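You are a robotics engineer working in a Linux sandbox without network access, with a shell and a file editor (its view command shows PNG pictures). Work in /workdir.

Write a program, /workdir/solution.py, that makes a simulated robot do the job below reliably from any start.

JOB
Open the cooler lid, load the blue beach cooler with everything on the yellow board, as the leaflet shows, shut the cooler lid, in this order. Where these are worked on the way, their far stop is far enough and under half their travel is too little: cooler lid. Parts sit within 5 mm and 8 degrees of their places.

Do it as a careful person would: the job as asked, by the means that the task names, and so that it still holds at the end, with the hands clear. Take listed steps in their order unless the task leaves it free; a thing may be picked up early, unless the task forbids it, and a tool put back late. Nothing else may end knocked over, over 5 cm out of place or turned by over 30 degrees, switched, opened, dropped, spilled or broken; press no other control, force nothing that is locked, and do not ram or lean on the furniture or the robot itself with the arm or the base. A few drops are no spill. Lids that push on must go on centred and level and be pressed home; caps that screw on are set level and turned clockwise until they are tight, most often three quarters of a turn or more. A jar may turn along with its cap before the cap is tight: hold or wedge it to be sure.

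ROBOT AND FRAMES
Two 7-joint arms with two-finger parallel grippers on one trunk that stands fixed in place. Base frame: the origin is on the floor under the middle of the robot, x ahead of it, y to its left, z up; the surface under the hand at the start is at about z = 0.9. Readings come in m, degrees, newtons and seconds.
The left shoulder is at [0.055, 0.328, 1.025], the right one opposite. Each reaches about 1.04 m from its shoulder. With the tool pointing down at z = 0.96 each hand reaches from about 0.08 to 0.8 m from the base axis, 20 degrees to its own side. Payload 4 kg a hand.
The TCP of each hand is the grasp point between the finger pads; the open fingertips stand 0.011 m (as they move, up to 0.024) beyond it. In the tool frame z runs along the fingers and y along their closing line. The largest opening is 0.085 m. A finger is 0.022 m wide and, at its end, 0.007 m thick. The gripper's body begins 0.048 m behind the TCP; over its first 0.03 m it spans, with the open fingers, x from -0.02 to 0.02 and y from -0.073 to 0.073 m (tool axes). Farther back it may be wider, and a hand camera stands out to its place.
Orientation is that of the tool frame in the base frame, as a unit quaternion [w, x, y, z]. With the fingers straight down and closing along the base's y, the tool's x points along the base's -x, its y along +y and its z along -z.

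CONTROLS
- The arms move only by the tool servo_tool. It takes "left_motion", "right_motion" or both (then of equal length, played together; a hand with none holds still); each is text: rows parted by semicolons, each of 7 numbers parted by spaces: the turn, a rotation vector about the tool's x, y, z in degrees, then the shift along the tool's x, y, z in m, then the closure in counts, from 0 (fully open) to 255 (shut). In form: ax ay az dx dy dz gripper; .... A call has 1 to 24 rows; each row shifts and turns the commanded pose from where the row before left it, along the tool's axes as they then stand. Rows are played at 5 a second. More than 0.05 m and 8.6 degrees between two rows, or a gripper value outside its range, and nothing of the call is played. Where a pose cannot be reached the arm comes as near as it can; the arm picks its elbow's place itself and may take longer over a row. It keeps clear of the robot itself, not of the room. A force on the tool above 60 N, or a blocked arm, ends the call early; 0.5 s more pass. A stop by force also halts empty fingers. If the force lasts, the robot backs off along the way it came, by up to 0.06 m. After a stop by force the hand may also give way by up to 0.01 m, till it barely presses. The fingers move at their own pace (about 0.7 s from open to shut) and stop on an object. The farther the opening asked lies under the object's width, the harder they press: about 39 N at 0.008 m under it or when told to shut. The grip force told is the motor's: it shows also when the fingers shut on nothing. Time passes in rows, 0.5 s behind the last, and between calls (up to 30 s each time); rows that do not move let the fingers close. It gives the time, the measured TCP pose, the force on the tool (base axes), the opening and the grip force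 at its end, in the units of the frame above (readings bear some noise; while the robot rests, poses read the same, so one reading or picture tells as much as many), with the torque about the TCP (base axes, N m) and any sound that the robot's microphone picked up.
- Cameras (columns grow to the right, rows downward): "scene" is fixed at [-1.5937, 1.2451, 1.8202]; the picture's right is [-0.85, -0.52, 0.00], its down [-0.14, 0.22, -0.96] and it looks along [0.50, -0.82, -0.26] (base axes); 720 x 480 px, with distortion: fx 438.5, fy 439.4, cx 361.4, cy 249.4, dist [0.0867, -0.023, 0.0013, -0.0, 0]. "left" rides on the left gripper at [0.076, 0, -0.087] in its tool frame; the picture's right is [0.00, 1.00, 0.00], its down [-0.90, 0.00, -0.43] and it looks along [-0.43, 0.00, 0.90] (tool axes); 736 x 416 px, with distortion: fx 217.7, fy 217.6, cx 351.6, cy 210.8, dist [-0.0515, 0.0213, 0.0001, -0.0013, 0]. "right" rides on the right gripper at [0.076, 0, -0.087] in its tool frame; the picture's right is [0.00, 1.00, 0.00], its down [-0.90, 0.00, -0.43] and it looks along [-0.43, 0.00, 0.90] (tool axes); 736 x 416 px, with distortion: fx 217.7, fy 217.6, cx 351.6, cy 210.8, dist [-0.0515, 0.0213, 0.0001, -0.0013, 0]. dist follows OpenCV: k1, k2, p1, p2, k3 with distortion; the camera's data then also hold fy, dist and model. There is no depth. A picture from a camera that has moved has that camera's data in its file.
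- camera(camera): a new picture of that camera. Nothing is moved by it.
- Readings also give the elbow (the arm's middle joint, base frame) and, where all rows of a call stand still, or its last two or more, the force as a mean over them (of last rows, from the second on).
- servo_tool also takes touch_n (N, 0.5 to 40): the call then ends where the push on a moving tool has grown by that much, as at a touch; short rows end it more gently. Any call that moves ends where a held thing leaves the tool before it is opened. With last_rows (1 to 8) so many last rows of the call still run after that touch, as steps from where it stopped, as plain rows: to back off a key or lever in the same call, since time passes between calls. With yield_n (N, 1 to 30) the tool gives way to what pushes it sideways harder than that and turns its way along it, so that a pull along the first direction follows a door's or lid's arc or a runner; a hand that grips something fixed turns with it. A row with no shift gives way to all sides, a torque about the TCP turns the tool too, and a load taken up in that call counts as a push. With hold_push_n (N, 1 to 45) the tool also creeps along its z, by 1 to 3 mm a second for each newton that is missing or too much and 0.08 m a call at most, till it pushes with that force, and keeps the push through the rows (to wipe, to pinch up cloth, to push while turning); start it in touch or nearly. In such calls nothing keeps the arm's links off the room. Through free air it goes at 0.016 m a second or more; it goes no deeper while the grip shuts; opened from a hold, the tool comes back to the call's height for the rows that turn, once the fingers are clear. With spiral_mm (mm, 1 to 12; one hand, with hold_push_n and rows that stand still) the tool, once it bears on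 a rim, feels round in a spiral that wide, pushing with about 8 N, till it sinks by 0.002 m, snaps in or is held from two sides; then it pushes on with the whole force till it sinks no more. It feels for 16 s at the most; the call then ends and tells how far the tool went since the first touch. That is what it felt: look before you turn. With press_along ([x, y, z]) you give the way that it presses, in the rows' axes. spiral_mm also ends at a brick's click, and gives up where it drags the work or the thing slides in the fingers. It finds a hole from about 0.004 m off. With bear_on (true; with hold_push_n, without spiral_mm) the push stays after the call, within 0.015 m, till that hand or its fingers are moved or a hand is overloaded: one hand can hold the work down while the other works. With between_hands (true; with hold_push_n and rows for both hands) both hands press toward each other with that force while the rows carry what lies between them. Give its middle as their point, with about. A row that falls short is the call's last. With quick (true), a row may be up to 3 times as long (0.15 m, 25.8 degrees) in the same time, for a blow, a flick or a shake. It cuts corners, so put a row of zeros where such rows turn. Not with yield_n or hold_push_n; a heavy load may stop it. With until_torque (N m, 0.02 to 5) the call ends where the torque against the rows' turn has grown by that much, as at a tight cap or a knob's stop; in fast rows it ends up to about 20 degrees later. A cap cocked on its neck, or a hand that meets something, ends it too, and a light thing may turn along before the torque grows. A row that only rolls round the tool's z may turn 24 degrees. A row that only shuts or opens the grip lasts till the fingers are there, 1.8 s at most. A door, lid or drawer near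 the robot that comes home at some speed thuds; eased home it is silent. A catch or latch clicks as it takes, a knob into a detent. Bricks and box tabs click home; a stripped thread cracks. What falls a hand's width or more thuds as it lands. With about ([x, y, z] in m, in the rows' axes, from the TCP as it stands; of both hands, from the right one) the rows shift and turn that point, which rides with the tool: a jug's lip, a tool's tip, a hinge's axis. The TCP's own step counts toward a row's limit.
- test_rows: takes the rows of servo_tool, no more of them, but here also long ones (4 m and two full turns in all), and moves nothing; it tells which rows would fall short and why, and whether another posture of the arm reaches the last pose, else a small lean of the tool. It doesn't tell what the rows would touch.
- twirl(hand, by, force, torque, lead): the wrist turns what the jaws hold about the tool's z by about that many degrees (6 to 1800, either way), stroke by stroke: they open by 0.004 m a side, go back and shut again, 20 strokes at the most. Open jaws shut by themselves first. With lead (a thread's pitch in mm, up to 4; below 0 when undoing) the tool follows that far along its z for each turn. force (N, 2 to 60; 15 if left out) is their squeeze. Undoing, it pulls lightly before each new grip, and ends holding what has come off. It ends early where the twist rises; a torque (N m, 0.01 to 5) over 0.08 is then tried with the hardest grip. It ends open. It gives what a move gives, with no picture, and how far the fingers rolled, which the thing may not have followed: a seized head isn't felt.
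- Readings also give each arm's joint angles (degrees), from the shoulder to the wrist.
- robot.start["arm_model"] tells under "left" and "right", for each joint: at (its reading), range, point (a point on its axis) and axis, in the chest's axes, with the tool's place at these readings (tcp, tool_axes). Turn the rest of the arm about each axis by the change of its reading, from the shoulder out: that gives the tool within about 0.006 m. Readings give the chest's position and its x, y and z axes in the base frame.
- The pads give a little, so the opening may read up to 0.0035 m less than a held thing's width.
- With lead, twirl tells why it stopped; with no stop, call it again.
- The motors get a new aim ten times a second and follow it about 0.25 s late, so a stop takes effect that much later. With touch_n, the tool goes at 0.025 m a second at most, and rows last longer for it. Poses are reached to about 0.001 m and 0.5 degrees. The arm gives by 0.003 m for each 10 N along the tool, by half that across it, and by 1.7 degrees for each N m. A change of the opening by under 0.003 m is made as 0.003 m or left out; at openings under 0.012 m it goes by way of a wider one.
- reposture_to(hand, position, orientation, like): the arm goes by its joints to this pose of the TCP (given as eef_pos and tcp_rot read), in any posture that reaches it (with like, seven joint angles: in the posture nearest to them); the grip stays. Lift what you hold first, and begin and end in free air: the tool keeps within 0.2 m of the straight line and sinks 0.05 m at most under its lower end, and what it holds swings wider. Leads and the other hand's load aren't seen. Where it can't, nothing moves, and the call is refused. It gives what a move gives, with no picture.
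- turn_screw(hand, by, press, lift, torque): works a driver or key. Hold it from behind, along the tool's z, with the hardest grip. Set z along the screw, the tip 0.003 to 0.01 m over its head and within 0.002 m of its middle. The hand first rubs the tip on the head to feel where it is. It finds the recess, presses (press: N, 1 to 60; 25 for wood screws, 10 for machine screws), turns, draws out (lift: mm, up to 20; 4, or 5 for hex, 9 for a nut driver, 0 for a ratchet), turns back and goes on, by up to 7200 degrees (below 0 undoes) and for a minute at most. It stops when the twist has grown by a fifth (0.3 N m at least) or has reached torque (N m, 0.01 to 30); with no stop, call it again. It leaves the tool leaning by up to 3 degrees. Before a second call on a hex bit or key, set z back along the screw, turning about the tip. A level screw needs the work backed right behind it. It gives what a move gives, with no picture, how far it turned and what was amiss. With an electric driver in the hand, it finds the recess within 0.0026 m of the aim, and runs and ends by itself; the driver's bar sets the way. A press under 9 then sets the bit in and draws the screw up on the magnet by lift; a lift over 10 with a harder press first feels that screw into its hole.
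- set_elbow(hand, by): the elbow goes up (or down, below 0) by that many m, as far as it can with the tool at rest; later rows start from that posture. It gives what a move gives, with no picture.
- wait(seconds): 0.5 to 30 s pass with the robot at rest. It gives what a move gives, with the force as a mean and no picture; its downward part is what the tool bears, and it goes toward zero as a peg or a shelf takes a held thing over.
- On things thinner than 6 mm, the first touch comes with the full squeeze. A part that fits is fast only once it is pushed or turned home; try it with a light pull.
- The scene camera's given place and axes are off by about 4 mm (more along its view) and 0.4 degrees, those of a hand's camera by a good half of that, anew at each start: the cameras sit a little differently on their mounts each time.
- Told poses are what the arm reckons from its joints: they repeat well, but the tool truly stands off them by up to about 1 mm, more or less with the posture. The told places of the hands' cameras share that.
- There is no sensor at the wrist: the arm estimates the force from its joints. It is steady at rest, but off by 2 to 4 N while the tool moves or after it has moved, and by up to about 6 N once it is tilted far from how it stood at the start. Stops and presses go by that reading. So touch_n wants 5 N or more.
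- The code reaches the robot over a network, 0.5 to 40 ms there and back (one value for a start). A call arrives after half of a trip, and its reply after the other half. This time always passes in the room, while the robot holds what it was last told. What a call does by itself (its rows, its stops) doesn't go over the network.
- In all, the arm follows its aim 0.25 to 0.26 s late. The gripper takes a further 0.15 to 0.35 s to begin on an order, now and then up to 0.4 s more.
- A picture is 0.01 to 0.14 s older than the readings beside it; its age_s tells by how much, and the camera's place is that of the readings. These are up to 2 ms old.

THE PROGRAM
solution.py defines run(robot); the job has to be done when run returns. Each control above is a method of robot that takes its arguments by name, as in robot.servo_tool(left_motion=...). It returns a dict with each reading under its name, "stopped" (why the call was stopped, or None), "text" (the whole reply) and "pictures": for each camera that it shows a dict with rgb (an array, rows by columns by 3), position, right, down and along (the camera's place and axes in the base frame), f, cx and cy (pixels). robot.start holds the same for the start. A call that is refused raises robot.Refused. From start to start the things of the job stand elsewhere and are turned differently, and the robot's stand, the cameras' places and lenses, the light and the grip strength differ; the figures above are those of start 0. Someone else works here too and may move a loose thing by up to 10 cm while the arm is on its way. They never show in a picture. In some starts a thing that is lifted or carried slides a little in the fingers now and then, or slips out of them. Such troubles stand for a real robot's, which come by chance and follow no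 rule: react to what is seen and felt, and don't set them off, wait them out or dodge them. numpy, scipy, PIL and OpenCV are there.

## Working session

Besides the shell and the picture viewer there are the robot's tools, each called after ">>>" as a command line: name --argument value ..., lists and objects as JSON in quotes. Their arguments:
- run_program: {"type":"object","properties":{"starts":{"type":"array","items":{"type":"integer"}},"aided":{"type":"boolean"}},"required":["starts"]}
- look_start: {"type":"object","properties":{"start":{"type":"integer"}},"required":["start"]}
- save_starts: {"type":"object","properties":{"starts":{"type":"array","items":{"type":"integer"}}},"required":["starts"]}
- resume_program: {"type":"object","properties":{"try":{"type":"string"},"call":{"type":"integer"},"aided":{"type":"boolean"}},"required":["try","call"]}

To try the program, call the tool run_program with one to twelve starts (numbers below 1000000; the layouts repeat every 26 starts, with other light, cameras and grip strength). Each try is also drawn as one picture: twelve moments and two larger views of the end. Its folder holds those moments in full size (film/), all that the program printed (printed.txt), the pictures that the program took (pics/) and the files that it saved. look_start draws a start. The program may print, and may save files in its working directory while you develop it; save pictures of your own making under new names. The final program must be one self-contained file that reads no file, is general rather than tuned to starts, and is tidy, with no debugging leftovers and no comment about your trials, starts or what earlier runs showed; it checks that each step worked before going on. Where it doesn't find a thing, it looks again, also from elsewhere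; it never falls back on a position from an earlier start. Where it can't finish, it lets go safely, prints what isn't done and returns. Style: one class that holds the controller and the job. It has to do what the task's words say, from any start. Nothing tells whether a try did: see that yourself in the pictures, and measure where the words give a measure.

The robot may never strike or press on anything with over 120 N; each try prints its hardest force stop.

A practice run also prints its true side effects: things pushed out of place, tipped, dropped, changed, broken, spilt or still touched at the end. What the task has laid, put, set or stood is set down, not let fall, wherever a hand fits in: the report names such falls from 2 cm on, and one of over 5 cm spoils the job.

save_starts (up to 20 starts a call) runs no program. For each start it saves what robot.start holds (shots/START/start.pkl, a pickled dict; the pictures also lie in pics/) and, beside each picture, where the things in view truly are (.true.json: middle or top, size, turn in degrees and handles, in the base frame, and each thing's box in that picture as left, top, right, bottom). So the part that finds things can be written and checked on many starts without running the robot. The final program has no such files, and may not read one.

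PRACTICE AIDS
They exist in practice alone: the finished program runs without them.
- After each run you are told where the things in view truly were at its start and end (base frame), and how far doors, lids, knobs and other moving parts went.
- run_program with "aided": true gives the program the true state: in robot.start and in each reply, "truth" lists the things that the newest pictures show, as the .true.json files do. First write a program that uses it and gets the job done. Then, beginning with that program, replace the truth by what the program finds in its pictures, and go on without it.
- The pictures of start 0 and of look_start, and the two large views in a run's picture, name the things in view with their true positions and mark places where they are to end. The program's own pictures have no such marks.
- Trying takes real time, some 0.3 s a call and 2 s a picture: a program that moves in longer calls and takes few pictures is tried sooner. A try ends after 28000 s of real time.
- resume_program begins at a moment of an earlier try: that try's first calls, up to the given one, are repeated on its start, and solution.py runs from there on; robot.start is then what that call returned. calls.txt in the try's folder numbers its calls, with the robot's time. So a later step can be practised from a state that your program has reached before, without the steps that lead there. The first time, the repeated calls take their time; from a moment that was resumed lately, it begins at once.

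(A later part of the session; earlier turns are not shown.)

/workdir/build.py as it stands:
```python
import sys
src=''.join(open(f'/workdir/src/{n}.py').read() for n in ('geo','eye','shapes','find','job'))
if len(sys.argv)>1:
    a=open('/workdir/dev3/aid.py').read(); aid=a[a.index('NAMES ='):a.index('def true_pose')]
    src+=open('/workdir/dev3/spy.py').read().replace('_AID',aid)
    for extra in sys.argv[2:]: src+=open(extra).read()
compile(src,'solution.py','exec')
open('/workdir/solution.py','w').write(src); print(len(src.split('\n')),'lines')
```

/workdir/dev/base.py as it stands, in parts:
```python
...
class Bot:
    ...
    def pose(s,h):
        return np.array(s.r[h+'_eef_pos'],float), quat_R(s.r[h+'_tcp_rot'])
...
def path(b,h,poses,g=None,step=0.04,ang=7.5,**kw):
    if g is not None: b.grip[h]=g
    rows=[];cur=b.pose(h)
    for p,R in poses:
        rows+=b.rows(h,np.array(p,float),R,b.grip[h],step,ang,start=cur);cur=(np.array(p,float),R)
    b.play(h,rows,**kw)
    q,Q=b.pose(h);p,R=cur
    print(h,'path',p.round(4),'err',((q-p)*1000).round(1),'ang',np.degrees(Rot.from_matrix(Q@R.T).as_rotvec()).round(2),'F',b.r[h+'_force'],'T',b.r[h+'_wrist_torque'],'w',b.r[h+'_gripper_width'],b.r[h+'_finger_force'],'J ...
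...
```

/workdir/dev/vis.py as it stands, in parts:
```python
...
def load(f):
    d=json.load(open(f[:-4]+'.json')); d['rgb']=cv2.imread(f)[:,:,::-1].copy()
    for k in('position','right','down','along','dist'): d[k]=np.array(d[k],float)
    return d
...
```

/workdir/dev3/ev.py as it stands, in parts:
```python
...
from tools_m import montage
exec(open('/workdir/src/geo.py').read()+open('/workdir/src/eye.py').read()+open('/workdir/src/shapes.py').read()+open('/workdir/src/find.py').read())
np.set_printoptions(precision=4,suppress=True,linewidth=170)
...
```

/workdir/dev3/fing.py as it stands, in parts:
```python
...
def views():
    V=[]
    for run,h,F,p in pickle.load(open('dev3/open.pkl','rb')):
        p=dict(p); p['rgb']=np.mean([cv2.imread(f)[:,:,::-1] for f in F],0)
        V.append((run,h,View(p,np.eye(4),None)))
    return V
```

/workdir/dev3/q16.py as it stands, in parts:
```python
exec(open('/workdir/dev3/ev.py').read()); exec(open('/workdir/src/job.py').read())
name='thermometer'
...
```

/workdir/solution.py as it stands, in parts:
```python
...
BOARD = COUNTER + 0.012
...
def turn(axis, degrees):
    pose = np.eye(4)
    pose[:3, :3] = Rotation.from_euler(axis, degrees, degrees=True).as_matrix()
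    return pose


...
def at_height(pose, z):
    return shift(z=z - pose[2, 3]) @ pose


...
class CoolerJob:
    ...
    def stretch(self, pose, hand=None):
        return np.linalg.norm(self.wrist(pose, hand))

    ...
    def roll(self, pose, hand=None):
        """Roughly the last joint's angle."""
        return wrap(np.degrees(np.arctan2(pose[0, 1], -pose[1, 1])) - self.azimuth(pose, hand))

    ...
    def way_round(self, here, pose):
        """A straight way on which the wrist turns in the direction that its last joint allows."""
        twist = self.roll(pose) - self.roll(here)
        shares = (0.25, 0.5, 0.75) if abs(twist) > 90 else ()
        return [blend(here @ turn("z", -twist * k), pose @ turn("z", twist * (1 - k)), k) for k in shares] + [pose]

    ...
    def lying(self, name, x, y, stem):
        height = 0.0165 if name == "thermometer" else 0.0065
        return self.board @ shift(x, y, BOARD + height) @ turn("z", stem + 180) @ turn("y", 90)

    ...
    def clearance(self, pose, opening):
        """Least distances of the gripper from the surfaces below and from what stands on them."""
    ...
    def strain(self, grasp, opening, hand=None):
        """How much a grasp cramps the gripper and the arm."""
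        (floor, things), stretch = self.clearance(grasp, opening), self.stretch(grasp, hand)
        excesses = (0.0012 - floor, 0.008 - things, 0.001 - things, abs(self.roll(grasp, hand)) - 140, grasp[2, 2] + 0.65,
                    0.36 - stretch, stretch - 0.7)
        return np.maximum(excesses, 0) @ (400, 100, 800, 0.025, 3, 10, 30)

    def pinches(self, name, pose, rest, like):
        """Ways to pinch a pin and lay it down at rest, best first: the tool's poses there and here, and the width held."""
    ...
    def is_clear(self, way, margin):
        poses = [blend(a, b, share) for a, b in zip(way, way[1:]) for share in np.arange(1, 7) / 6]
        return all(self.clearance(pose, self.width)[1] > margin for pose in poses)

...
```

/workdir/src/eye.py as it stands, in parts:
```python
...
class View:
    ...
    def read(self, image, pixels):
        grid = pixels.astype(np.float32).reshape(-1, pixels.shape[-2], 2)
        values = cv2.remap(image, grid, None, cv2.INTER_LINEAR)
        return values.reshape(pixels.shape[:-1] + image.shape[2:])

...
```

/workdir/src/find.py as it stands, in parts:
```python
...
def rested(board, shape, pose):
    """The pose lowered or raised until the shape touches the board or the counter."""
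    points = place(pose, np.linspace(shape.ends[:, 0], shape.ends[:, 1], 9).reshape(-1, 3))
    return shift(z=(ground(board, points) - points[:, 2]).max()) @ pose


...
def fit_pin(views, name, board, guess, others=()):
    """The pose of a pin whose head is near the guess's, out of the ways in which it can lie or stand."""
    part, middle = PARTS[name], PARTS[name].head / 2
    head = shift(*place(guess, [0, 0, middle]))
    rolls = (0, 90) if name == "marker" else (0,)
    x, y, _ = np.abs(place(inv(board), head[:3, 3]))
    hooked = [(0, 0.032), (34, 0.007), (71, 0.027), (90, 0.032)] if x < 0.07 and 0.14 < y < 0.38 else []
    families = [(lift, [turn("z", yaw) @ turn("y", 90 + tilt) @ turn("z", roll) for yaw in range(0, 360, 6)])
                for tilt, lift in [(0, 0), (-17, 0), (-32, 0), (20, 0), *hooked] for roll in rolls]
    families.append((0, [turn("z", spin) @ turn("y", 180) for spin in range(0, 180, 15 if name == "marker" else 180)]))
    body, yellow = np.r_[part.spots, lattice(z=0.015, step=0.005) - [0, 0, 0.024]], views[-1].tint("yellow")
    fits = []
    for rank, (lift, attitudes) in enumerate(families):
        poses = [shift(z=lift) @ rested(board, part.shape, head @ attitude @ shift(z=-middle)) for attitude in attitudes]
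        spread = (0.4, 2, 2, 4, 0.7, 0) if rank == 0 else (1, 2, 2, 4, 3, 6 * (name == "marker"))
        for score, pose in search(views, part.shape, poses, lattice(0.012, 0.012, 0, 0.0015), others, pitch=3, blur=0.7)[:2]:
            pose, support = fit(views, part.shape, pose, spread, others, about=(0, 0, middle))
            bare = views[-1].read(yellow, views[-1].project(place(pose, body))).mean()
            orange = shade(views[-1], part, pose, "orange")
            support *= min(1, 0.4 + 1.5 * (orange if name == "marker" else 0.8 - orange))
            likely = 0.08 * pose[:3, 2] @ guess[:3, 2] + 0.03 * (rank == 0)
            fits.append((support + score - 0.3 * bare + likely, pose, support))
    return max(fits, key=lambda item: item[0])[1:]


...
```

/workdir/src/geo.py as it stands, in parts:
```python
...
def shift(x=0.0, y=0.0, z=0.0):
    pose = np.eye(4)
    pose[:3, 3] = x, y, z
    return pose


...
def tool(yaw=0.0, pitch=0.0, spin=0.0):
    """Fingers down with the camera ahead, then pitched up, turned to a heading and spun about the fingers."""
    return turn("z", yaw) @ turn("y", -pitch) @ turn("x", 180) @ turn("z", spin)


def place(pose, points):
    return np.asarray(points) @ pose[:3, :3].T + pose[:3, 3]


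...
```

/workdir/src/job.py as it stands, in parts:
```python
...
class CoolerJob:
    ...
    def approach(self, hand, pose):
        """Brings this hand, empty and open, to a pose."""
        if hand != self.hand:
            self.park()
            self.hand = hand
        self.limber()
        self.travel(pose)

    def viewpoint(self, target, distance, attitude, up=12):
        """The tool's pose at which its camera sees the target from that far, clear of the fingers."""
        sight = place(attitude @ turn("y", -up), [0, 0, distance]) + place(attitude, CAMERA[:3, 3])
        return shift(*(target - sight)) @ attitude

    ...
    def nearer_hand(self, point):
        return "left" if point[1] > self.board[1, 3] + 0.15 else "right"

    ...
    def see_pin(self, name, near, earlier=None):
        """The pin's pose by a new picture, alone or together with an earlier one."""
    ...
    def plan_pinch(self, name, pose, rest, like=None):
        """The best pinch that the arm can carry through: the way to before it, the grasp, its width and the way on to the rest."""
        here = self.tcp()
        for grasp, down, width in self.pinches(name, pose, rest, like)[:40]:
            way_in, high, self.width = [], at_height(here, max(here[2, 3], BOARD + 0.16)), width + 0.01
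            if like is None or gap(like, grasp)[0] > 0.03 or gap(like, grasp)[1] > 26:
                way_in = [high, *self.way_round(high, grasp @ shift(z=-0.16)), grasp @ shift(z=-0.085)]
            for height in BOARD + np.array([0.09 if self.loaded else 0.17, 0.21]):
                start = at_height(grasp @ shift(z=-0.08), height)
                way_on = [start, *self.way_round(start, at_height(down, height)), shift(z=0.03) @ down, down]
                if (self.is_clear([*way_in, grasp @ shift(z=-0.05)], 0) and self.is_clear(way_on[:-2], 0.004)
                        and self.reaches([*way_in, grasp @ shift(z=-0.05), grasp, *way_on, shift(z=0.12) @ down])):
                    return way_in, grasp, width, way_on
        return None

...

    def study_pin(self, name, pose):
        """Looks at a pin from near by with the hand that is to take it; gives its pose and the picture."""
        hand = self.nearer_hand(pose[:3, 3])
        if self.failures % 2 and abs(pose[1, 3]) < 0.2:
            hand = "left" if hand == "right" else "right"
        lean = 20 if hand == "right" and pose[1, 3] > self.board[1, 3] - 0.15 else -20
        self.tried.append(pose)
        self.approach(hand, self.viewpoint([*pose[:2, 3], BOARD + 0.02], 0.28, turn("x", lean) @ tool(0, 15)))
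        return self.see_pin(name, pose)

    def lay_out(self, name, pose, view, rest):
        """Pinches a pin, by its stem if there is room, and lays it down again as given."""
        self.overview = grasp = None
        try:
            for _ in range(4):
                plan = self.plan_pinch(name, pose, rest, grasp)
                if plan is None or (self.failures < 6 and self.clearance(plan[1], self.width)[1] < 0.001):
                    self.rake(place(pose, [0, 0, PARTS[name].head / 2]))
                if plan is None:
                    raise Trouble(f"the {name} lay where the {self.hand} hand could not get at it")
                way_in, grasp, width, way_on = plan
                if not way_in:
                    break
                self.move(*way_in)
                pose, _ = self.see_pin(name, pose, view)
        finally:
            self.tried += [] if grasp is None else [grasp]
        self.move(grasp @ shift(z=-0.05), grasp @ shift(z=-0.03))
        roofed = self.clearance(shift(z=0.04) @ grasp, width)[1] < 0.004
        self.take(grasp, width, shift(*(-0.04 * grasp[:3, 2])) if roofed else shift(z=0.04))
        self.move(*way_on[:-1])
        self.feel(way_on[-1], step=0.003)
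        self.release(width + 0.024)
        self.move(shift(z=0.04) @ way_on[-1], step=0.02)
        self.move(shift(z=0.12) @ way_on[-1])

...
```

```bash
cd /workdir && python3 - <<'E'
s=open('src/find.py').read()
s=s.replace("""    fits = []
    for rank, (lift, attitudes) in enumerate(families):
        poses = [shift(z=lift) @ rested(board, part.shape, head @ attitude @ shift(z=-middle)) for attitude in attitudes]
""","""    sight, fits = views[0].pose[:3, 3] - head[:3, 3], []
    for rank, (lift, attitudes) in enumerate(families):
        poses = [shift(z=lift) @ rested(board, part.shape, head @ attitude @ shift(z=-middle)) for attitude in attitudes]
        rise = place(poses[0], [0, 0, middle])[2] - head[2, 3]
        poses = [shift(*sight[:2] * rise / sight[2]) @ pose for pose in poses]
""")
s=s.replace("if x < 0.07 and 0.14 < y < 0.38 else []","if x < 0.08 and 0.12 < y < 0.39 else []")
open('src/find.py','w').write(s)
E
cat > dev3/y4.py <<'E'
import pickle,sys,numpy as np
A,B=(({(r[0],r[1]):r for r in pickle.load(open(f,'rb'))}) for f in sys.argv[1:3])
def bad(e,l): return e is not None and (e[0]>l or abs(e[1])>l+4 or (len(e)>2 and e[2]<0.43))
for n,R in (('old',A),('new',B)):
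    print(n,len(R),'none',sum(r[4] is None for r in R.values()),'bad',[sum(bad(r[4+k],l) for r in R.values()) for k,l in enumerate((15,10,5))],'med',[np.nanmedian([r[4+k][0] for r in R.values() if r[4+k]]) for k in range(3)])
for k,a in A.items():
    b=B[k]
    if any(bad(r[5],10) or bad(r[6],5) for r in (a,b)): print(k,a[2][:3],[float(v) for v in a[3]],*[' '.join(str(None if e is None else [float(v) for v in e]) for e in r[4:]) +' |' for r in (a,b)])
E
time python3 dev3/y3.py /tmp/new.pkl; python3 dev3/y4.py /tmp/old.pkl /tmp/new.pkl
```

```text
202
old 202 none 27 bad [np.int64(27), np.int64(33), np.int64(12)] med [np.float64(2.2), np.float64(2.0), np.float64(1.5)]
new 202 none 27 bad [np.int64(22), np.int64(31), np.int64(11)] med [np.float64(2.2), np.float64(1.9), np.float64(1.5)]
('054_start125', 51) mar [0.09, 0.101, 0.005, 90.0] [2.8, 0.0] [7.1, -18.0, 0.71] [1.5, 0.0, 0.76] | [1.7, 0.0] [7.2, -18.0, 0.71] [1.5, 0.0, 0.76] |
('054_start128', 8) the [-0.035, -0.115, 0.015, 90.0] [1.5, 0.0] [25.4, 34.0, 0.67] [24.4, 32.0, 0.37] | [2.0, 0.0] [24.5, 32.0, 0.77] [25.0, 33.0, 0.38] |
('054_start129', 51) mar [-0.1, 0.216, 0.011, 108.0] [7.5, 2.0] [15.1, -35.0, 0.58] None | [7.5, 2.0] [15.2, -35.0, 0.6] None |
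('054_start129', 54) mar [-0.1, 0.216, 0.011, 108.0] [46.4, 2.0] [5.5, -18.0, 0.69] [5.5, -18.0, 0.45] | [17.5, -49.0] [5.5, -18.0, 0.68] [5.5, -18.0, 0.46] |
('054_start129', 58) mar [-0.1, 0.216, 0.011, 108.0] [6.9, -18.0] [6.2, -18.0, 0.56] [5.7, -18.0, 0.5] | [6.8, -18.0] [6.2, -18.0, 0.56] [5.7, -18.0, 0.5] |
('056_start129', 97) mar [-0.1, 0.216, 0.01, 107.0] [7.6, 3.0] [5.4, -17.0, 0.53] [4.7, -17.0, 0.58] | [7.6, 3.0] [5.5, -17.0, 0.53] [4.7, -17.0, 0.59] |
('056_start133', 8) the [-0.095, -0.267, 0.015, 90.0] [89.4, 20.0] [131.9, 69.0, 0.45] [114.1, 1.0, 0.4] | [1.7, 0.0] [1.7, 0.0, 0.64] [2.8, 0.0, 0.63] |
('056_start133', 131) the [0.214, -0.02, 0.065, 103.0] [74.5, 7.0] [90.2, -45.0, 0.4] None | [68.5, 8.0] [104.2, -44.0, 0.36] None |
('056_start3', 94) the [0.213, -0.032, 0.085, 123.0] [87.3, -12.0] [111.9, -13.0, 0.58] None | [87.2, -12.0] [111.7, -13.0, 0.59] None |
('056_start3', 110) the [0.213, -0.032, 0.085, 123.0] [85.6, -13.0] [110.9, -13.0, 0.5] [105.8, -33.0, 0.3] | [85.6, -12.0] [111.0, -13.0, 0.52] [108.6, -33.0, 0.28] |
('056_start3', 128) the [0.213, -0.032, 0.085, 123.0] [87.2, -12.0] [114.2, -65.0, 0.45] None | [87.2, -12.0] [113.1, -66.0, 0.46] None |
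('056_start3', 145) the [0.213, -0.032, 0.085, 123.0] [81.8, -65.0] [86.5, -51.0, 0.51] None | [86.4, -13.0] [113.9, -66.0, 0.57] None |
('057_start135', 8) the [0.055, -0.407, 0.016, 90.0] [2.9, 0.0] [67.2, -32.0, 0.64] None | [1.6, 0.0] [2.5, -32.0, 0.67] None |
('058_start107', 8) the [-0.096, -0.266, 0.016, 90.0] [80.1, 20.0] [111.4, 71.0, 0.46] [117.2, 0.0, 0.3] | [80.6, 20.0] [88.3, 34.0, 0.45] [117.2, 0.0, 0.29] |
('058_start135', 8) the [0.055, -0.407, 0.016, 90.0] [1.7, 0.0] [24.7, 90.0, 0.6] None | [1.7, 0.0] [39.6, -17.0, 0.56] None |
('060_start170', 39) the [-0.095, -0.439, 0.004, 90.0] [0.8, 0.0] [34.3, 20.0, 0.51] [33.3, 0.0, 0.38] | [0.9, 0.0] [8.4, 0.0, 0.53] [1.7, 0.0, 0.58] |
('060_start170', 44) the [-0.095, -0.439, 0.004, 90.0] [7.5, -16.0] [3.3, 0.0, 0.64] [4.4, 0.0, 0.55] | [7.5, -16.0] [42.4, 20.0, 0.63] [32.9, 0.0, 0.32] |
('060_start222', 7) the [-0.096, -0.437, 0.003, 90.0] [1.0, 0.0] [9.4, 0.0, 0.61] None | [0.9, 0.0] [41.0, 19.0, 0.58] None |
('061_start144', 43) the [-0.094, -0.437, 0.003, 90.0] [57.5, 0.0] [80.6, -27.0, 0.46] [80.5, -14.0, 0.35] | [51.8, -17.0] [80.8, -27.0, 0.46] [84.8, -14.0, 0.35] |
('061_start161', 8) the [0.054, -0.407, 0.016, 90.0] [49.1, 0.0] [3.8, 0.0, 0.76] None | [10.4, 20.0] [22.0, -32.0, 0.57] None |
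('061_start167', 8) the [0.081, -0.426, 0.016, 90.0] [14.9, 20.0] [6.8, -17.0, 0.67] None | [16.8, 20.0] [43.8, -32.0, 0.43] None |
('061_start170', 7) the [-0.096, -0.44, 0.004, 90.0] [0.5, 0.0] [10.6, 0.0, 0.67] None | [0.4, 0.0] [3.5, 0.0, 0.68] None |
('061_start170', 37) the [-0.096, -0.44, 0.004, 90.0] [5.2, 0.0] [11.5, 0.0, 0.68] [1.4, 0.0, 0.63] | [5.5, 0.0] [3.0, 0.0, 0.71] [1.4, 0.0, 0.62] |
('063_start154', 15) mar [0.028, 0.299, 0.035, 180.0] [3.2, -1.0] [2.2, -2.0, 0.72] [2.3, -1.0, 0.28] | [3.2, -1.0] [2.2, -1.0, 0.71] [2.3, -1.0, 0.28] |
('063_start154', 19) mar [0.028, 0.299, 0.035, 180.0] [2.7, -1.0] [0.6, 0.0, 0.74] [17.4, -121.0, 0.5] | [2.8, -1.0] [0.4, 0.0, 0.71] [17.4, -121.0, 0.49] |
('063_start154', 82) mar [0.014, 0.279, 0.033, 127.0] [19.6, -37.0] [8.9, -17.0, 0.73] [4.3, -2.0, 0.63] | [19.5, -37.0] [8.7, -17.0, 0.7] [3.8, -2.0, 0.67] |
('063_start154', 86) mar [0.018, 0.279, 0.032, 126.0] [7.7, -14.0] [6.3, -1.0, 0.62] [9.8, -1.0, 0.55] | [6.7, -15.0] [32.4, 35.0, 0.6] [9.8, -1.0, 0.56] |
('064_start161', 18) the [-0.026, -0.351, 0.036, 117.0] [21.6, -27.0] [13.2, -7.0, 0.63] [2.2, 7.0, 0.49] | [21.6, -27.0] [13.0, -7.0, 0.61] [2.2, 7.0, 0.49] |
('064_start161', 39) the [0.013, -0.236, 0.036, 116.0] [12.6, -6.0] [23.8, -26.0, 0.49] None | [12.5, -6.0] [14.0, -7.0, 0.56] None |
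('064_start161', 93) the [0.093, -0.276, 0.028, 180.0] [7.1, 0.0] [28.0, -90.0, 0.0] None | [5.8, -1.0] [40.6, -90.0, 0.0] None |
('065_start176', 26) mar [-0.023, 0.181, 0.038, 90.0] [37.1, 0.0] [27.9, -16.0, 0.65] None | [37.0, 0.0] [27.9, -16.0, 0.65] None |
('065_start176', 29) mar [-0.021, 0.183, 0.038, 90.0] [46.7, 0.0] [36.7, 0.0, 0.65] None | [5.0, -1.0] [1.3, 0.0, 0.68] None |
('065_start176', 32) mar [-0.021, 0.183, 0.038, 90.0] [36.9, 0.0] [35.4, 0.0, 0.64] None | [36.9, 0.0] [35.4, 0.0, 0.65] None |
('065_start176', 35) mar [-0.021, 0.183, 0.038, 90.0] [46.6, 0.0] [27.2, -18.0, 0.63] None | [4.6, -1.0] [26.7, -17.0, 0.62] None |
('065_start176', 38) mar [-0.021, 0.183, 0.038, 90.0] [36.9, 0.0] [35.4, 0.0, 0.63] None | [36.9, 0.0] [35.4, 0.0, 0.63] None |
('065_start176', 41) mar [-0.021, 0.183, 0.038, 90.0] [46.8, 0.0] [34.4, 0.0, 0.62] None | [46.8, 0.0] [3.3, 0.0, 0.68] None |
('065_start176', 44) mar [-0.021, 0.183, 0.038, 90.0] [36.8, 0.0] [36.4, 0.0, 0.63] None | [3.4, 0.0] [36.4, 0.0, 0.63] None |
('065_start176', 47) mar [-0.021, 0.183, 0.038, 90.0] [46.7, 0.0] [19.4, -31.0, 0.74] None | [4.9, 0.0] [27.3, -17.0, 0.64] None |
('065_start176', 50) mar [-0.021, 0.183, 0.038, 90.0] [3.2, 0.0] [36.3, 0.0, 0.66] None | [3.1, 0.0] [36.4, 0.0, 0.65] None |
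real	6m10.443s
user	12m8.661s
sys	0m1.246s
```

```bash
cd /workdir && cp src_old/find_062.py src/find.py && python3 - <<'E'
s=open('src/find.py').read()
s=s.replace("""    fits = []
    for rank, (lift, attitudes) in enumerate(families):
        poses = [shift(z=lift) @ rested(board, part.shape, head @ attitude @ shift(z=-middle)) for attitude in attitudes]
""","""    sight, fits = views[0].pose[:3, 3] - head[:3, 3], []
    for rank, (lift, attitudes) in enumerate(families):
        raised = shift(*sight * lift / sight[2])
        poses = [raised @ rested(board, part.shape, head @ attitude @ shift(z=-middle)) for attitude in attitudes]
""")
s=s.replace("if x < 0.07 and 0.14 < y < 0.38 else []","if x < 0.08 and 0.12 < y < 0.39 else []")
open('src/find.py','w').write(s)
E
python3 build.py; cat > dev3/y5.py <<'E'
import sys; sys.path.insert(0,'/workdir')
from solution import *
np.set_printoptions(precision=2,suppress=True,linewidth=170)
j=CoolerJob.__new__(CoolerJob)
j.board=shift(0.383,-0.004); j.cooler=shift(0.653,-0.059); j.hand='right'; j.tried=[]; j.failures=2; j.occupied=set(); j.loaded=['x']
name='thermometer'
for x,y in ((0.074,-0.266),(0.093,-0.276)):
    pose=j.board@shift(x,y,BOARD+0.014)@turn('y',180); rest=j.lying(name,0,0.085,98)
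    o=j.pinches(name,pose,rest,None); print(len(o))
    for g,d,w in o[:40]:
        j.width=w+0.01
        start = at_height(g @ shift(z=-0.08), BOARD+0.09)
        way_on = [start, *j.way_round(start, at_height(d, BOARD+0.09)), shift(z=0.03) @ d, d]
        print(w,np.array(j.clearance(g,w+0.01))*1000,round(j.strain(g,w+0.01),2),round(j.strain(d,w+0.01),2),'z',g[:3,2],'x',g[:3,0],'dz',d[:3,2],d[:3,0],round(j.roll(g)),round(j.roll(d)),round(j.stretch(g),2),j.is_clear([g@shift(z=-0.16),g@shift(z=-0.05)],0),j.is_clear([g@shift(z=-0.05),g],0),j.is_clear(way_on[:-2],0.004))
E
python3 dev3/y5.py
```

```text
1495 lines
58
0.006 [16.72  7.43] 0.6 0.12 z [-0.76  0.44 -0.47] x [ 0.41 -0.23 -0.88] dz [ 0.07 -0.46 -0.88] [ 0.12 -0.87  0.47] -23 -145 0.66 False True False
0.006 [36.55  6.66] 0.68 0.0 z [ 0.44 -0.76 -0.47] x [ 0.23 -0.41  0.88] dz [ 0.07 -0.46 -0.88] [-0.12  0.87 -0.47] -111 34 0.41 True True True
0.006 [16.72  5.89] 0.75 0.12 z [-0.85  0.23 -0.47] x [ 0.45 -0.12 -0.88] dz [ 0.07 -0.46 -0.88] [ 0.12 -0.87  0.47] -14 -145 0.68 True True False
0.006 [36.55  5.89] 0.75 0.0 z [ 0.23 -0.85 -0.47] x [ 0.12 -0.45  0.88] dz [ 0.07 -0.46 -0.88] [-0.12  0.87 -0.47] -121 34 0.48 True True True
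0.006 [36.55  7.37] 0.82 0.0 z [ 0.62 -0.62 -0.47] x [ 0.33 -0.33  0.88] dz [ 0.07 -0.46 -0.88] [-0.12  0.87 -0.47] -99 34 0.34 True True True
0.006 [22.59  7.84] 0.56 0.14 z [ 0.44 -0.76 -0.47] x [-0.23  0.41 -0.88] dz [ 0.07 -0.46 -0.88] [ 0.12 -0.87  0.47] 69 -146 0.41 True True True
0.006 [20.72  5.89] 0.75 0.14 z [ 0.23 -0.85 -0.47] x [-0.12  0.45 -0.88] dz [ 0.07 -0.46 -0.88] [ 0.12 -0.87  0.47] 59 -146 0.48 True True True
0.006 [20.55  7.43] 1.03 0.0 z [-0.76  0.44 -0.47] x [-0.41  0.23  0.88] dz [ 0.07 -0.46 -0.88] [-0.12  0.87 -0.47] 157 35 0.66 False True False
0.006 [28.59  9.38] 0.0 1.35 z [-0.61  0.35 -0.71] x [ 0.61 -0.35 -0.71] dz [ 0.1  -0.7  -0.71] [ 0.1  -0.7   0.71] -25 -149 0.62 True True False
0.006 [20.55  5.89] 1.41 0.0 z [-0.85  0.23 -0.47] x [-0.45  0.12  0.88] dz [ 0.07 -0.46 -0.88] [-0.12  0.87 -0.47] 166 35 0.68 True True False
0.006 [23.3   5.52] 0.99 0.14 z [ 0.62 -0.62 -0.47] x [-0.33  0.33 -0.88] dz [ 0.07 -0.46 -0.88] [ 0.12 -0.87  0.47] 81 -146 0.34 True True True
0.006 [28.59  7.58] 0.04 1.35 z [-0.5   0.5  -0.71] x [ 0.5  -0.5  -0.71] dz [ 0.1  -0.7  -0.71] [ 0.1  -0.7   0.71] -35 -149 0.59 False False False
0.006 [25.5   6.55] 1.32 0.0 z [ 0.48 -0.84 -0.26] x [ 0.13 -0.22  0.97] dz [ 0.04 -0.26 -0.97] [-0.13  0.96 -0.26] -114 38 0.41 True False True
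0.006 [26.01  6.62] 1.31 0.0 z [ 0.25 -0.93 -0.26] x [ 0.07 -0.25  0.97] dz [ 0.04 -0.26 -0.97] [-0.13  0.96 -0.26] -124 38 0.48 True True True
0.006 [36.55 10.53] 1.47 0.0 z [ 0.76 -0.44 -0.47] x [ 0.41 -0.23  0.88] dz [ 0.07 -0.46 -0.88] [-0.12  0.87 -0.47] -84 34 0.27 True True True
0.006 [21.31  8.2 ] 1.63 0.0 z [-0.84  0.48 -0.26] x [-0.22  0.13  0.97] dz [ 0.04 -0.26 -0.97] [-0.13  0.96 -0.26] 158 39 0.68 False True False
0.006 [36.55 10.74] 1.57 0.0 z [ 0.62  0.62 -0.47] x [0.33 0.33 0.88] dz [ 0.07 -0.46 -0.88] [-0.12  0.87 -0.47] 81 34 0.26 True True True
0.006 [32.48 10.85] 0.14 1.37 z [-0.5   0.5  -0.71] x [-0.5   0.5   0.71] dz [ 0.1  -0.7  -0.71] [-0.1   0.7  -0.71] 146 31 0.59 False False False
0.006 [28.59  4.63] 0.34 1.35 z [ 0.5  -0.5  -0.71] x [-0.5   0.5  -0.71] dz [ 0.1  -0.7  -0.71] [ 0.1  -0.7   0.71] 91 -149 0.36 True True True
0.006 [21.31  8.82] 1.86 0.0 z [-0.93  0.25 -0.26] x [-0.25  0.07  0.97] dz [ 0.04 -0.26 -0.97] [-0.13  0.96 -0.26] 167 39 0.7 True True False
0.006 [28.59  2.62] 0.54 1.35 z [ 0.35 -0.61 -0.71] x [-0.35  0.61 -0.71] dz [ 0.1  -0.7  -0.71] [ 0.1  -0.7   0.71] 77 -149 0.41 True True True
0.006 [32.48 12.75] 0.39 1.37 z [-0.61  0.35 -0.71] x [-0.61  0.35  0.71] dz [ 0.1  -0.7  -0.71] [-0.1   0.7  -0.71] 155 31 0.62 True True False
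0.006 [36.59  7.78] 0.02 1.84 z [ 0.5  -0.5  -0.71] x [ 0.5  -0.5   0.71] dz [ 0.1  -0.7  -0.71] [-0.1   0.7  -0.71] -89 31 0.36 True True True
0.006 [23.3   7.31] 1.53 0.14 z [ 0.76 -0.44 -0.47] x [-0.41  0.23 -0.88] dz [ 0.07 -0.46 -0.88] [ 0.12 -0.87  0.47] 95 -146 0.27 True True True
0.006 [28.59  9.32] 0.59 1.35 z [ 0.5   0.5  -0.71] x [-0.5  -0.5  -0.71] dz [ 0.1  -0.7  -0.71] [ 0.1  -0.7   0.71] -111 -149 0.3 True True True
0.006 [32.48  3.66] 0.43 1.37 z [ 0.35 -0.61 -0.71] x [ 0.35 -0.61  0.71] dz [ 0.1  -0.7  -0.71] [-0.1   0.7  -0.71] -103 31 0.42 True True True
0.006 [28.59  1.16] 0.68 1.35 z [-0.68  0.18 -0.71] x [ 0.68 -0.18 -0.71] dz [ 0.1  -0.7  -0.71] [ 0.1  -0.7   0.71] -15 -149 0.64 True True False
0.006 [28.59  1.16] 0.68 1.35 z [ 0.18 -0.68 -0.71] x [-0.18  0.68 -0.71] dz [ 0.1  -0.7  -0.71] [ 0.1  -0.7   0.71] 65 -149 0.47 True True True
0.006 [28.59  6.32] 0.69 1.35 z [ 0.61 -0.35 -0.71] x [-0.61  0.35 -0.71] dz [ 0.1  -0.7  -0.71] [ 0.1  -0.7   0.71] 109 -149 0.31 True True True
0.006 [32.48  2.74] 0.53 1.37 z [ 0.18 -0.68 -0.71] x [ 0.18 -0.68  0.71] dz [ 0.1  -0.7  -0.71] [-0.1   0.7  -0.71] -115 31 0.47 True True True
0.006 [32.48  9.07] 0.58 1.37 z [ 0.5   0.5  -0.71] x [0.5  0.5  0.71] dz [ 0.1  -0.7  -0.71] [-0.1   0.7  -0.71] 69 31 0.3 True True True
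0.006 [12.72  4.24] 1.97 0.13 z [ 0.62  0.62 -0.47] x [-0.33 -0.33 -0.88] dz [ 0.07 -0.46 -0.88] [ 0.12 -0.87  0.47] -99 -145 0.25 True False True
0.006 [-0.53 15.26] 1.86 0.05 z [-0.84  0.48 -0.26] x [ 0.22 -0.13 -0.97] dz [ 0.04 -0.26 -0.97] [ 0.13 -0.96  0.26] -22 -142 0.68 False True False
0.006 [36.55 10.7 ] 2.13 0.0 z [ 0.85 -0.23 -0.47] x [ 0.45 -0.12  0.88] dz [ 0.07 -0.46 -0.88] [-0.12  0.87 -0.47] -63 34 0.2 True True True
0.006 [30.01  6.74] 0.64 1.54 z [ 0.61 -0.35 -0.71] x [ 0.61 -0.35  0.71] dz [ 0.1  -0.7  -0.71] [-0.1   0.7  -0.71] -72 31 0.31 True True True
0.006 [28.59  8.88] 0.95 1.35 z [ 0.68 -0.18 -0.71] x [-0.68  0.18 -0.71] dz [ 0.1  -0.7  -0.71] [ 0.1  -0.7   0.71] 131 -149 0.26 True True True
0.006 [36.55 10.53] 2.22 0.0 z [ 0.76  0.44 -0.47] x [0.41 0.23 0.88] dz [ 0.07 -0.46 -0.88] [-0.12  0.87 -0.47] 59 34 0.19 True True True
0.006 [28.59  8.95] 1.0 1.35 z [ 0.61  0.35 -0.71] x [-0.61 -0.35 -0.71] dz [ 0.1  -0.7  -0.71] [ 0.1  -0.7   0.71] -134 -149 0.26 True True True
0.006 [20.72 10.7 ] 2.13 0.14 z [ 0.85 -0.23 -0.47] x [-0.45  0.12 -0.88] dz [ 0.07 -0.46 -0.88] [ 0.12 -0.87  0.47] 117 -146 0.2 True True True
0.006 [-0.53 10.2 ] 2.05 0.05 z [-0.93  0.25 -0.26] x [ 0.25 -0.07 -0.97] dz [ 0.04 -0.26 -0.97] [ 0.13 -0.96  0.26] -13 -142 0.71 True True False
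52
0.006 [28.55 10.66] 0.54 0.0 z [ 0.44 -0.76 -0.47] x [ 0.23 -0.41  0.88] dz [ 0.07 -0.46 -0.88] [-0.12  0.87 -0.47] -108 35 0.41 True True True
0.006 [16.72 15.89] 0.54 0.12 z [-0.85  0.23 -0.47] x [ 0.45 -0.12 -0.88] dz [ 0.07 -0.46 -0.88] [ 0.12 -0.87  0.47] -13 -145 0.7 True True False
0.006 [16.72 24.94] 0.54 0.12 z [-0.76  0.44 -0.47] x [ 0.41 -0.23 -0.88] dz [ 0.07 -0.46 -0.88] [ 0.12 -0.87  0.47] -22 -145 0.68 False True False
0.006 [28.55  9.35] 0.74 0.0 z [ 0.62 -0.62 -0.47] x [ 0.33 -0.33  0.88] dz [ 0.07 -0.46 -0.88] [-0.12  0.87 -0.47] -95 35 0.34 True True True
0.006 [20.55 24.94] 0.99 0.0 z [-0.76  0.44 -0.47] x [-0.41  0.23  0.88] dz [ 0.07 -0.46 -0.88] [-0.12  0.87 -0.47] 158 35 0.68 False True False
0.006 [20.55 15.89] 1.22 0.0 z [-0.85  0.23 -0.47] x [-0.45  0.12  0.88] dz [ 0.07 -0.46 -0.88] [-0.12  0.87 -0.47] 167 35 0.7 True True False
0.006 [28.59 10.63] 0.0 1.35 z [-0.68  0.18 -0.71] x [ 0.68 -0.18 -0.71] dz [ 0.1  -0.7  -0.71] [ 0.1  -0.7   0.71] -14 -149 0.66 True True False
0.006 [28.59 23.89] 0.0 1.35 z [-0.61  0.35 -0.71] x [ 0.61 -0.35 -0.71] dz [ 0.1  -0.7  -0.71] [ 0.1  -0.7   0.71] -24 -149 0.64 False True False
0.006 [28.59  8.62] 0.0 1.35 z [-0.5   0.5  -0.71] x [ 0.5  -0.5  -0.71] dz [ 0.1  -0.7  -0.71] [ 0.1  -0.7   0.71] -34 -149 0.61 False False False
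0.006 [28.59 14.03] 0.0 1.35 z [ 0.5  -0.5  -0.71] x [-0.5   0.5  -0.71] dz [ 0.1  -0.7  -0.71] [ 0.1  -0.7   0.71] 95 -149 0.37 True True True
0.006 [36.55  8.95] 1.37 0.0 z [ 0.62  0.62 -0.47] x [0.33 0.33 0.88] dz [ 0.07 -0.46 -0.88] [-0.12  0.87 -0.47] 81 34 0.28 False False True
0.006 [28.55  9.35] 1.46 0.0 z [ 0.76 -0.44 -0.47] x [ 0.41 -0.23  0.88] dz [ 0.07 -0.46 -0.88] [-0.12  0.87 -0.47] -79 35 0.27 True True True
0.006 [32.48 15.69] 0.0 1.37 z [ 0.5  -0.5  -0.71] x [ 0.5  -0.5   0.71] dz [ 0.1  -0.7  -0.71] [-0.1   0.7  -0.71] -86 31 0.37 True True True
0.006 [26.01  8.34] 1.42 0.0 z [ 0.68 -0.68 -0.26] x [ 0.18 -0.18  0.97] dz [ 0.04 -0.26 -0.97] [-0.13  0.96 -0.26] -100 38 0.34 True False True
0.006 [21.31 22.68] 1.64 0.0 z [-0.84  0.48 -0.26] x [-0.22  0.13  0.97] dz [ 0.04 -0.26 -0.97] [-0.13  0.96 -0.26] 159 39 0.7 False True False
0.006 [28.59 14.03] 0.4 1.35 z [ 0.5   0.5  -0.71] x [-0.5  -0.5  -0.71] dz [ 0.1  -0.7  -0.71] [ 0.1  -0.7   0.71] -111 -149 0.32 True True True
0.006 [28.59  8.62] 0.15 1.64 z [-0.5   0.5  -0.71] x [-0.5   0.5   0.71] dz [ 0.1  -0.7  -0.71] [-0.1   0.7  -0.71] 146 31 0.61 False False False
0.006 [28.59 15.38] 0.45 1.35 z [ 0.61 -0.35 -0.71] x [-0.61  0.35 -0.71] dz [ 0.1  -0.7  -0.71] [ 0.1  -0.7   0.71] 113 -149 0.32 True True True
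0.006 [18.01  2.52] 1.72 0.0 z [ 0.48 -0.84 -0.26] x [ 0.13 -0.22  0.97] dz [ 0.04 -0.26 -0.97] [-0.13  0.96 -0.26] -111 38 0.41 True True True
0.006 [6.59 0.75] 1.68 0.12 z [ 0.62 -0.62 -0.47] x [-0.33  0.33 -0.88] dz [ 0.07 -0.46 -0.88] [ 0.12 -0.87  0.47] 84 -145 0.34 True False True
0.006 [32.48  4.24] 0.38 1.37 z [ 0.35 -0.61 -0.71] x [ 0.35 -0.61  0.71] dz [ 0.1  -0.7  -0.71] [-0.1   0.7  -0.71] -100 31 0.42 True True True
0.006 [32.48 15.69] 0.4 1.37 z [ 0.5   0.5  -0.71] x [0.5  0.5  0.71] dz [ 0.1  -0.7  -0.71] [-0.1   0.7  -0.71] 70 31 0.32 True True True
0.006 [32.48 27.26] 0.4 1.37 z [-0.61  0.35 -0.71] x [-0.61  0.35  0.71] dz [ 0.1  -0.7  -0.71] [-0.1   0.7  -0.71] 156 31 0.64 False True False
0.006 [32.48 15.69] 0.44 1.37 z [ 0.61 -0.35 -0.71] x [ 0.61 -0.35  0.71] dz [ 0.1  -0.7  -0.71] [-0.1   0.7  -0.71] -68 31 0.32 True True True
0.006 [31.42  3.71] 0.43 1.44 z [ 0.35 -0.61 -0.71] x [-0.35  0.61 -0.71] dz [ 0.1  -0.7  -0.71] [ 0.1  -0.7   0.71] 80 -149 0.42 True True True
0.006 [28.55  9.35] 2.06 0.0 z [ 0.76  0.44 -0.47] x [0.41 0.23 0.88] dz [ 0.07 -0.46 -0.88] [-0.12  0.87 -0.47] 59 35 0.21 True True True
0.006 [28.55 11.62] 2.11 0.0 z [ 0.85 -0.23 -0.47] x [ 0.45 -0.12  0.88] dz [ 0.07 -0.46 -0.88] [-0.12  0.87 -0.47] -57 35 0.2 True True True
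0.006 [4.72 0.06] 2.08 0.12 z [ 0.44 -0.76 -0.47] x [-0.23  0.41 -0.88] dz [ 0.07 -0.46 -0.88] [ 0.12 -0.87  0.47] 72 -145 0.41 True True True
0.006 [32.48 11.64] 0.65 1.37 z [-0.68  0.18 -0.71] x [-0.68  0.18  0.71] dz [ 0.1  -0.7  -0.71] [-0.1   0.7  -0.71] 166 31 0.66 True True False
0.006 [28.59 15.38] 0.83 1.35 z [ 0.61  0.35 -0.71] x [-0.61 -0.35 -0.71] dz [ 0.1  -0.7  -0.71] [ 0.1  -0.7   0.71] -133 -149 0.28 True True True
0.006 [28.59 17.28] 0.86 1.35 z [ 0.68 -0.18 -0.71] x [-0.68  0.18 -0.71] dz [ 0.1  -0.7  -0.71] [ 0.1  -0.7   0.71] 136 -149 0.27 True True True
0.006 [4.72 8.61] 2.14 0.12 z [ 0.85 -0.23 -0.47] x [-0.45  0.12 -0.88] dz [ 0.07 -0.46 -0.88] [ 0.12 -0.87  0.47] 123 -145 0.2 True True True
0.006 [-0.53 20.02] 1.91 0.05 z [-0.84  0.48 -0.26] x [ 0.22 -0.13 -0.97] dz [ 0.04 -0.26 -0.97] [ 0.13 -0.96  0.26] -21 -142 0.7 False False False
0.006 [32.48 15.69] 0.83 1.37 z [ 0.61  0.35 -0.71] x [0.61 0.35 0.71] dz [ 0.1  -0.7  -0.71] [-0.1   0.7  -0.71] 47 31 0.28 True True True
0.006 [32.48 16.42] 0.86 1.37 z [ 0.68 -0.18 -0.71] x [ 0.68 -0.18  0.71] dz [ 0.1  -0.7  -0.71] [-0.1   0.7  -0.71] -45 31 0.27 True True True
0.006 [21.31 18.82] 2.46 0.0 z [-0.93  0.25 -0.26] x [-0.25  0.07  0.97] dz [ 0.04 -0.26 -0.97] [-0.13  0.96 -0.26] 167 39 0.72 True True False
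0.006 [5.65 5.45] 2.35 0.12 z [ 0.76  0.44 -0.47] x [-0.41 -0.23 -0.88] dz [ 0.07 -0.46 -0.88] [ 0.12 -0.87  0.47] -120 -145 0.2 True True True
0.006 [28.55 11.29] 2.51 0.0 z [ 0.85  0.23 -0.47] x [0.45 0.12 0.88] dz [ 0.07 -0.46 -0.88] [-0.12  0.87 -0.47] 25 35 0.16 True True True
0.006 [28.55 13.5 ] 2.54 0.0 z [ 0.88  0.   -0.47] x [0.47 0.   0.88] dz [ 0.07 -0.46 -0.88] [-0.12  0.87 -0.47] -21 35 0.16 True True True
0.006 [32.48 15.69] 1.09 1.37 z [ 0.68  0.18 -0.71] x [0.68 0.18 0.71] dz [ 0.1  -0.7  -0.71] [-0.1   0.7  -0.71] 18 31 0.25 True True True
```

```bash
cd /workdir && python3 - <<'E'
s=open('src/job.py').read()
s=s.replace("""            for height in BOARD + np.array([0.09 if self.loaded else 0.17, 0.21]):
""","""            if not self.is_clear([grasp @ shift(z=-0.05), grasp], min(0, self.clearance(grasp, self.width)[1]) - 0.0015):
                continue
            for height in BOARD + np.array([0.09 if self.loaded else 0.17, 0.21]):
""")
old=s[s.index("    def study_pin("):s.index("    def lay_out(")]
new='''    def study_pin(self, name, pose):
        """Looks at a pin from near by with the hand that is to take it, after a failure twice; gives its pose and the picture."""
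        hand, view = self.nearer_hand(pose[:3, 3]), None
        if self.failures % 2 and abs(pose[1, 3]) < 0.18 + 0.02 * self.failures:
            hand = "left" if hand == "right" else "right"
        aslant = 20 if hand == "right" and pose[1, 3] > self.board[1, 3] - 0.15 else -20
        self.tried.append(pose)
        for lean in (0, aslant) if self.failures else (aslant,):
            self.approach(hand, self.viewpoint([*pose[:2, 3], BOARD + 0.02], 0.28, turn("x", lean) @ tool(0, 15)))
            pose, view = self.see_pin(name, pose, view)
        return pose, view

'''
s=s.replace(old,new)
open('src/job.py','w').write(s)
E
python3 dev3/res2.py 0.704 -0.256 0.429 -0.187 8 marker 3 13
```

```text
1605 lines
```

>>> resume_program --try "061_start176" --call 236 --aided true

```text
start 176: the program ran to its end; ended at 1829 s after 680 calls; force stops 0; side effects: none; picture: runs/066_start176/film.png
truly, at the start (base frame, m): cooler lid middle [0.703, -0.255, 1.078], turned to -0.0 degrees (shut 0.0, open 108.0); cooler insert middle [0.428, -0.187, 0.973], turned -90.0 degrees; warming stone middle [0.429, -0.007, 0.965], turned -90.0 degrees; warming stone middle [0.427, -0.367, 0.965], turned -90.0 degrees; yellow tortilla pack middle [0.426, -0.442, 0.965], turned -90.0 degrees; blue tortilla pack middle [0.431, 0.148, 0.965], turned -90.0 degrees; red tortilla pack middle [0.425, -0.522, 0.965], turned -90.0 degrees; green tortilla pack middle [0.43, 0.068, 0.965], turned -90.0 degrees; dial thermometer middle [0.463, -0.622, 0.928], turned 95.0 degrees; table marker middle [0.515, 0.136, 0.918], turned -139.0 degrees; yellow parts board middle [0.428, -0.187, 0.922], turned -90.0 degrees; cooler handle middle [0.607, -0.255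, 1.0], turned to 112.0 degrees (shut 112.0, open 0.0); dial middle [0.64, 0.29, 0.948], turned to 0.0 degrees (shut 0.0, open 355.0); kitchen timer middle [0.64, 0.29, 0.917], turned -100.0 degrees; beach cooler middle [0.705, -0.255, 0.982], turned -90.0 degrees; middle drawer middle [0.469, -0.368, 0.754], slid to 0.0 (shut 0.0, open 0.38)
truly, at the end (base frame, m): cooler lid middle [0.858, -0.256, 1.166], turned to 108.0 degrees (shut 0.0, open 108.0); cooler insert middle [0.706, -0.256, 0.979], turned -90.0 degrees; warming stone middle [0.706, -0.147, 0.991], turned -90.0 degrees; warming stone middle [0.705, -0.366, 0.991], turned -90.0 degrees; yellow tortilla pack middle [0.703, -0.179, 0.991], turned -90.0 degrees; blue tortilla pack middle [0.704, -0.221, 0.991], turned -90.0 degrees; red tortilla pack middle [0.705, -0.29, 0.991], turned -90.0 degrees; green tortilla pack middle [0.706, -0.335, 0.991], turned -90.0 degrees; dial thermometer middle [0.753, -0.256, 1.002], turned -90.0 degrees; table marker middle [0.43, -0.092, 0.918], turned -173.0 degrees; yellow parts board middle [0.428, -0.187, 0.922], turned -90.0 degrees; cooler handle middle [0.608, -0.255, 1.0], turned to 112.0 degrees (shut 112.0, open 0.0); beach cooler middle [0.706, -0.255, 0.982], turned -90.0 degrees; middle drawer middle [0.469, -0.368, 0.754], slid to 0.0 (shut 0.0, open 0.38); tortilla middle [0.665, 0.05, 0.906], its own corners [[0.718, 0.005, 0.906], [0.71, 0.103, 0.906], [0.611, 0.095, 0.906], [0.62, -0.004, 0.906]], 100% lying open; white plate middle [0.665, 0.05, 0.91], turned -90.0 degrees
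truly, parts that move: cooler lid turns from 0 (shut) to 108 (open) degrees: -0 at the start, -0 to 108 on the way, 108 at the end; cooler handle turns from 112 (shut) to 0 (open) degrees: 112 at the start, 112 to 112 on the way, 112 at the end; dial turns from 0 (shut) to 355 (open) degrees: 0 at the start, 0 to 0 on the way, 0 at the end; middle drawer slides from 0 (shut) to 380 (open) mm: 0 at the start, 0 to 0 on the way, 0 at the end; press lever turns from 0 (shut) to 183 (open) degrees: 183 at the start, 183 to 183 on the way, 183 at the end; left drawer slides from 0 (shut) to 380 (open) mm: 0 at the start, 0 to 0 on the way, 0 at the end; kitchen scale tare button slides from 0 (shut) to 2 (open) mm: -0 at the start, -0 to -0 on the way, -0 at the end
    lies (array([0.082, 0.324, 0.918]), -139.0, 90)
ROUND 0 True 0 52
drop -0.021 0.171 -17
    lies (array([-0.008,  0.165,  0.95 ]), -114.0, 90)
ROUND 1 True 0 59
drop -0.002 0.254 173
    lies (array([-0.023,  0.245,  0.927]), 15.0, 90)
marker: it lay between the holders and had to be pushed out
   at 619 shot 18 fetch>lay_out>rake
    lies (array([0.084, 0.241, 0.927]), 180.0, 91)
ROUND 2 True 1 107
drop -0.009 0.177 172
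    lies (array([-0.025,  0.18 ,  0.95 ]), -99.0, 90)
ROUND 3 True 0 51
drop 0.037 0.327 194
    lies (array([0.016, 0.336, 0.927]), -178.0, 90)
marker: it lay between the holders and had to be pushed out
   at 843 shot 36 fetch>lay_out>rake
    lies (array([0.08 , 0.336, 0.927]), 14.0, 90)
ROUND 4 True 1 105
drop -0.017 0.317 226
    lies (array([-0.005,  0.341,  0.948]), -179.0, 180)
ROUND 5 True 0 58
drop 0.031 0.225 16
    lies (array([0.06 , 0.222, 0.927]), -157.0, 90)
ROUND 6 True 0 56
drop -0.038 0.336 -27
    lies (array([-0.027,  0.337,  0.927]), -8.0, 90)
marker: it lay between the holders and had to be pushed out
   at 1184 shot 61 fetch>lay_out>rake
    lies (array([0.1  , 0.341, 0.927]), 1.0, 90)
ROUND 7 True 1 107
drop -0.023 0.374 183
    lies (array([-0.047,  0.386,  0.918]), -91.0, 90)
ROUND 8 True 0 51
drop 0.018 0.328 130
    lies (array([0.004, 0.342, 0.948]), -156.0, 85)
marker: the marker lay where the left hand could not get at it
   at 1384 shot 79 fetch>lay_out
    lies (array([0.004, 0.342, 0.948]), -156.0, 85)
marker: the fingers did not close on the part
   at 1440 shot 84 fetch>lay_out>take
    lies (array([0.005, 0.343, 0.948]), -158.0, 85)
1487 OFF pin marker [  3.  -9. -15.] -26
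marker: the marker lay where the left hand could not get at it
   at 1487 shot 89 fetch>lay_out
    lies (array([0.005, 0.343, 0.948]), -158.0, 85)
ROUND 9 True 3 192
drop 0.026 0.314 -32
    lies (array([0.055, 0.34 , 0.927]), -170.0, 90)
ROUND 10 True 0 65
drop -0.032 0.361 186
    lies (array([-0.057,  0.401,  0.918]), -134.0, 90)
ROUND 11 True 0 54
drop 0.016 0.185 198
drop trouble the fingers did not close on the part
   at 1778 shot 112 lay_out>take
    lies (array([0.069, 0.048, 0.918]), -173.0, 90)
ROUND 12 True 0 38
```

```bash
cd /workdir && python3 dev3/res2.py 0.653 -0.059 0.383 -0.004 7 thermometer 2 13
```

```text
1605 lines
```

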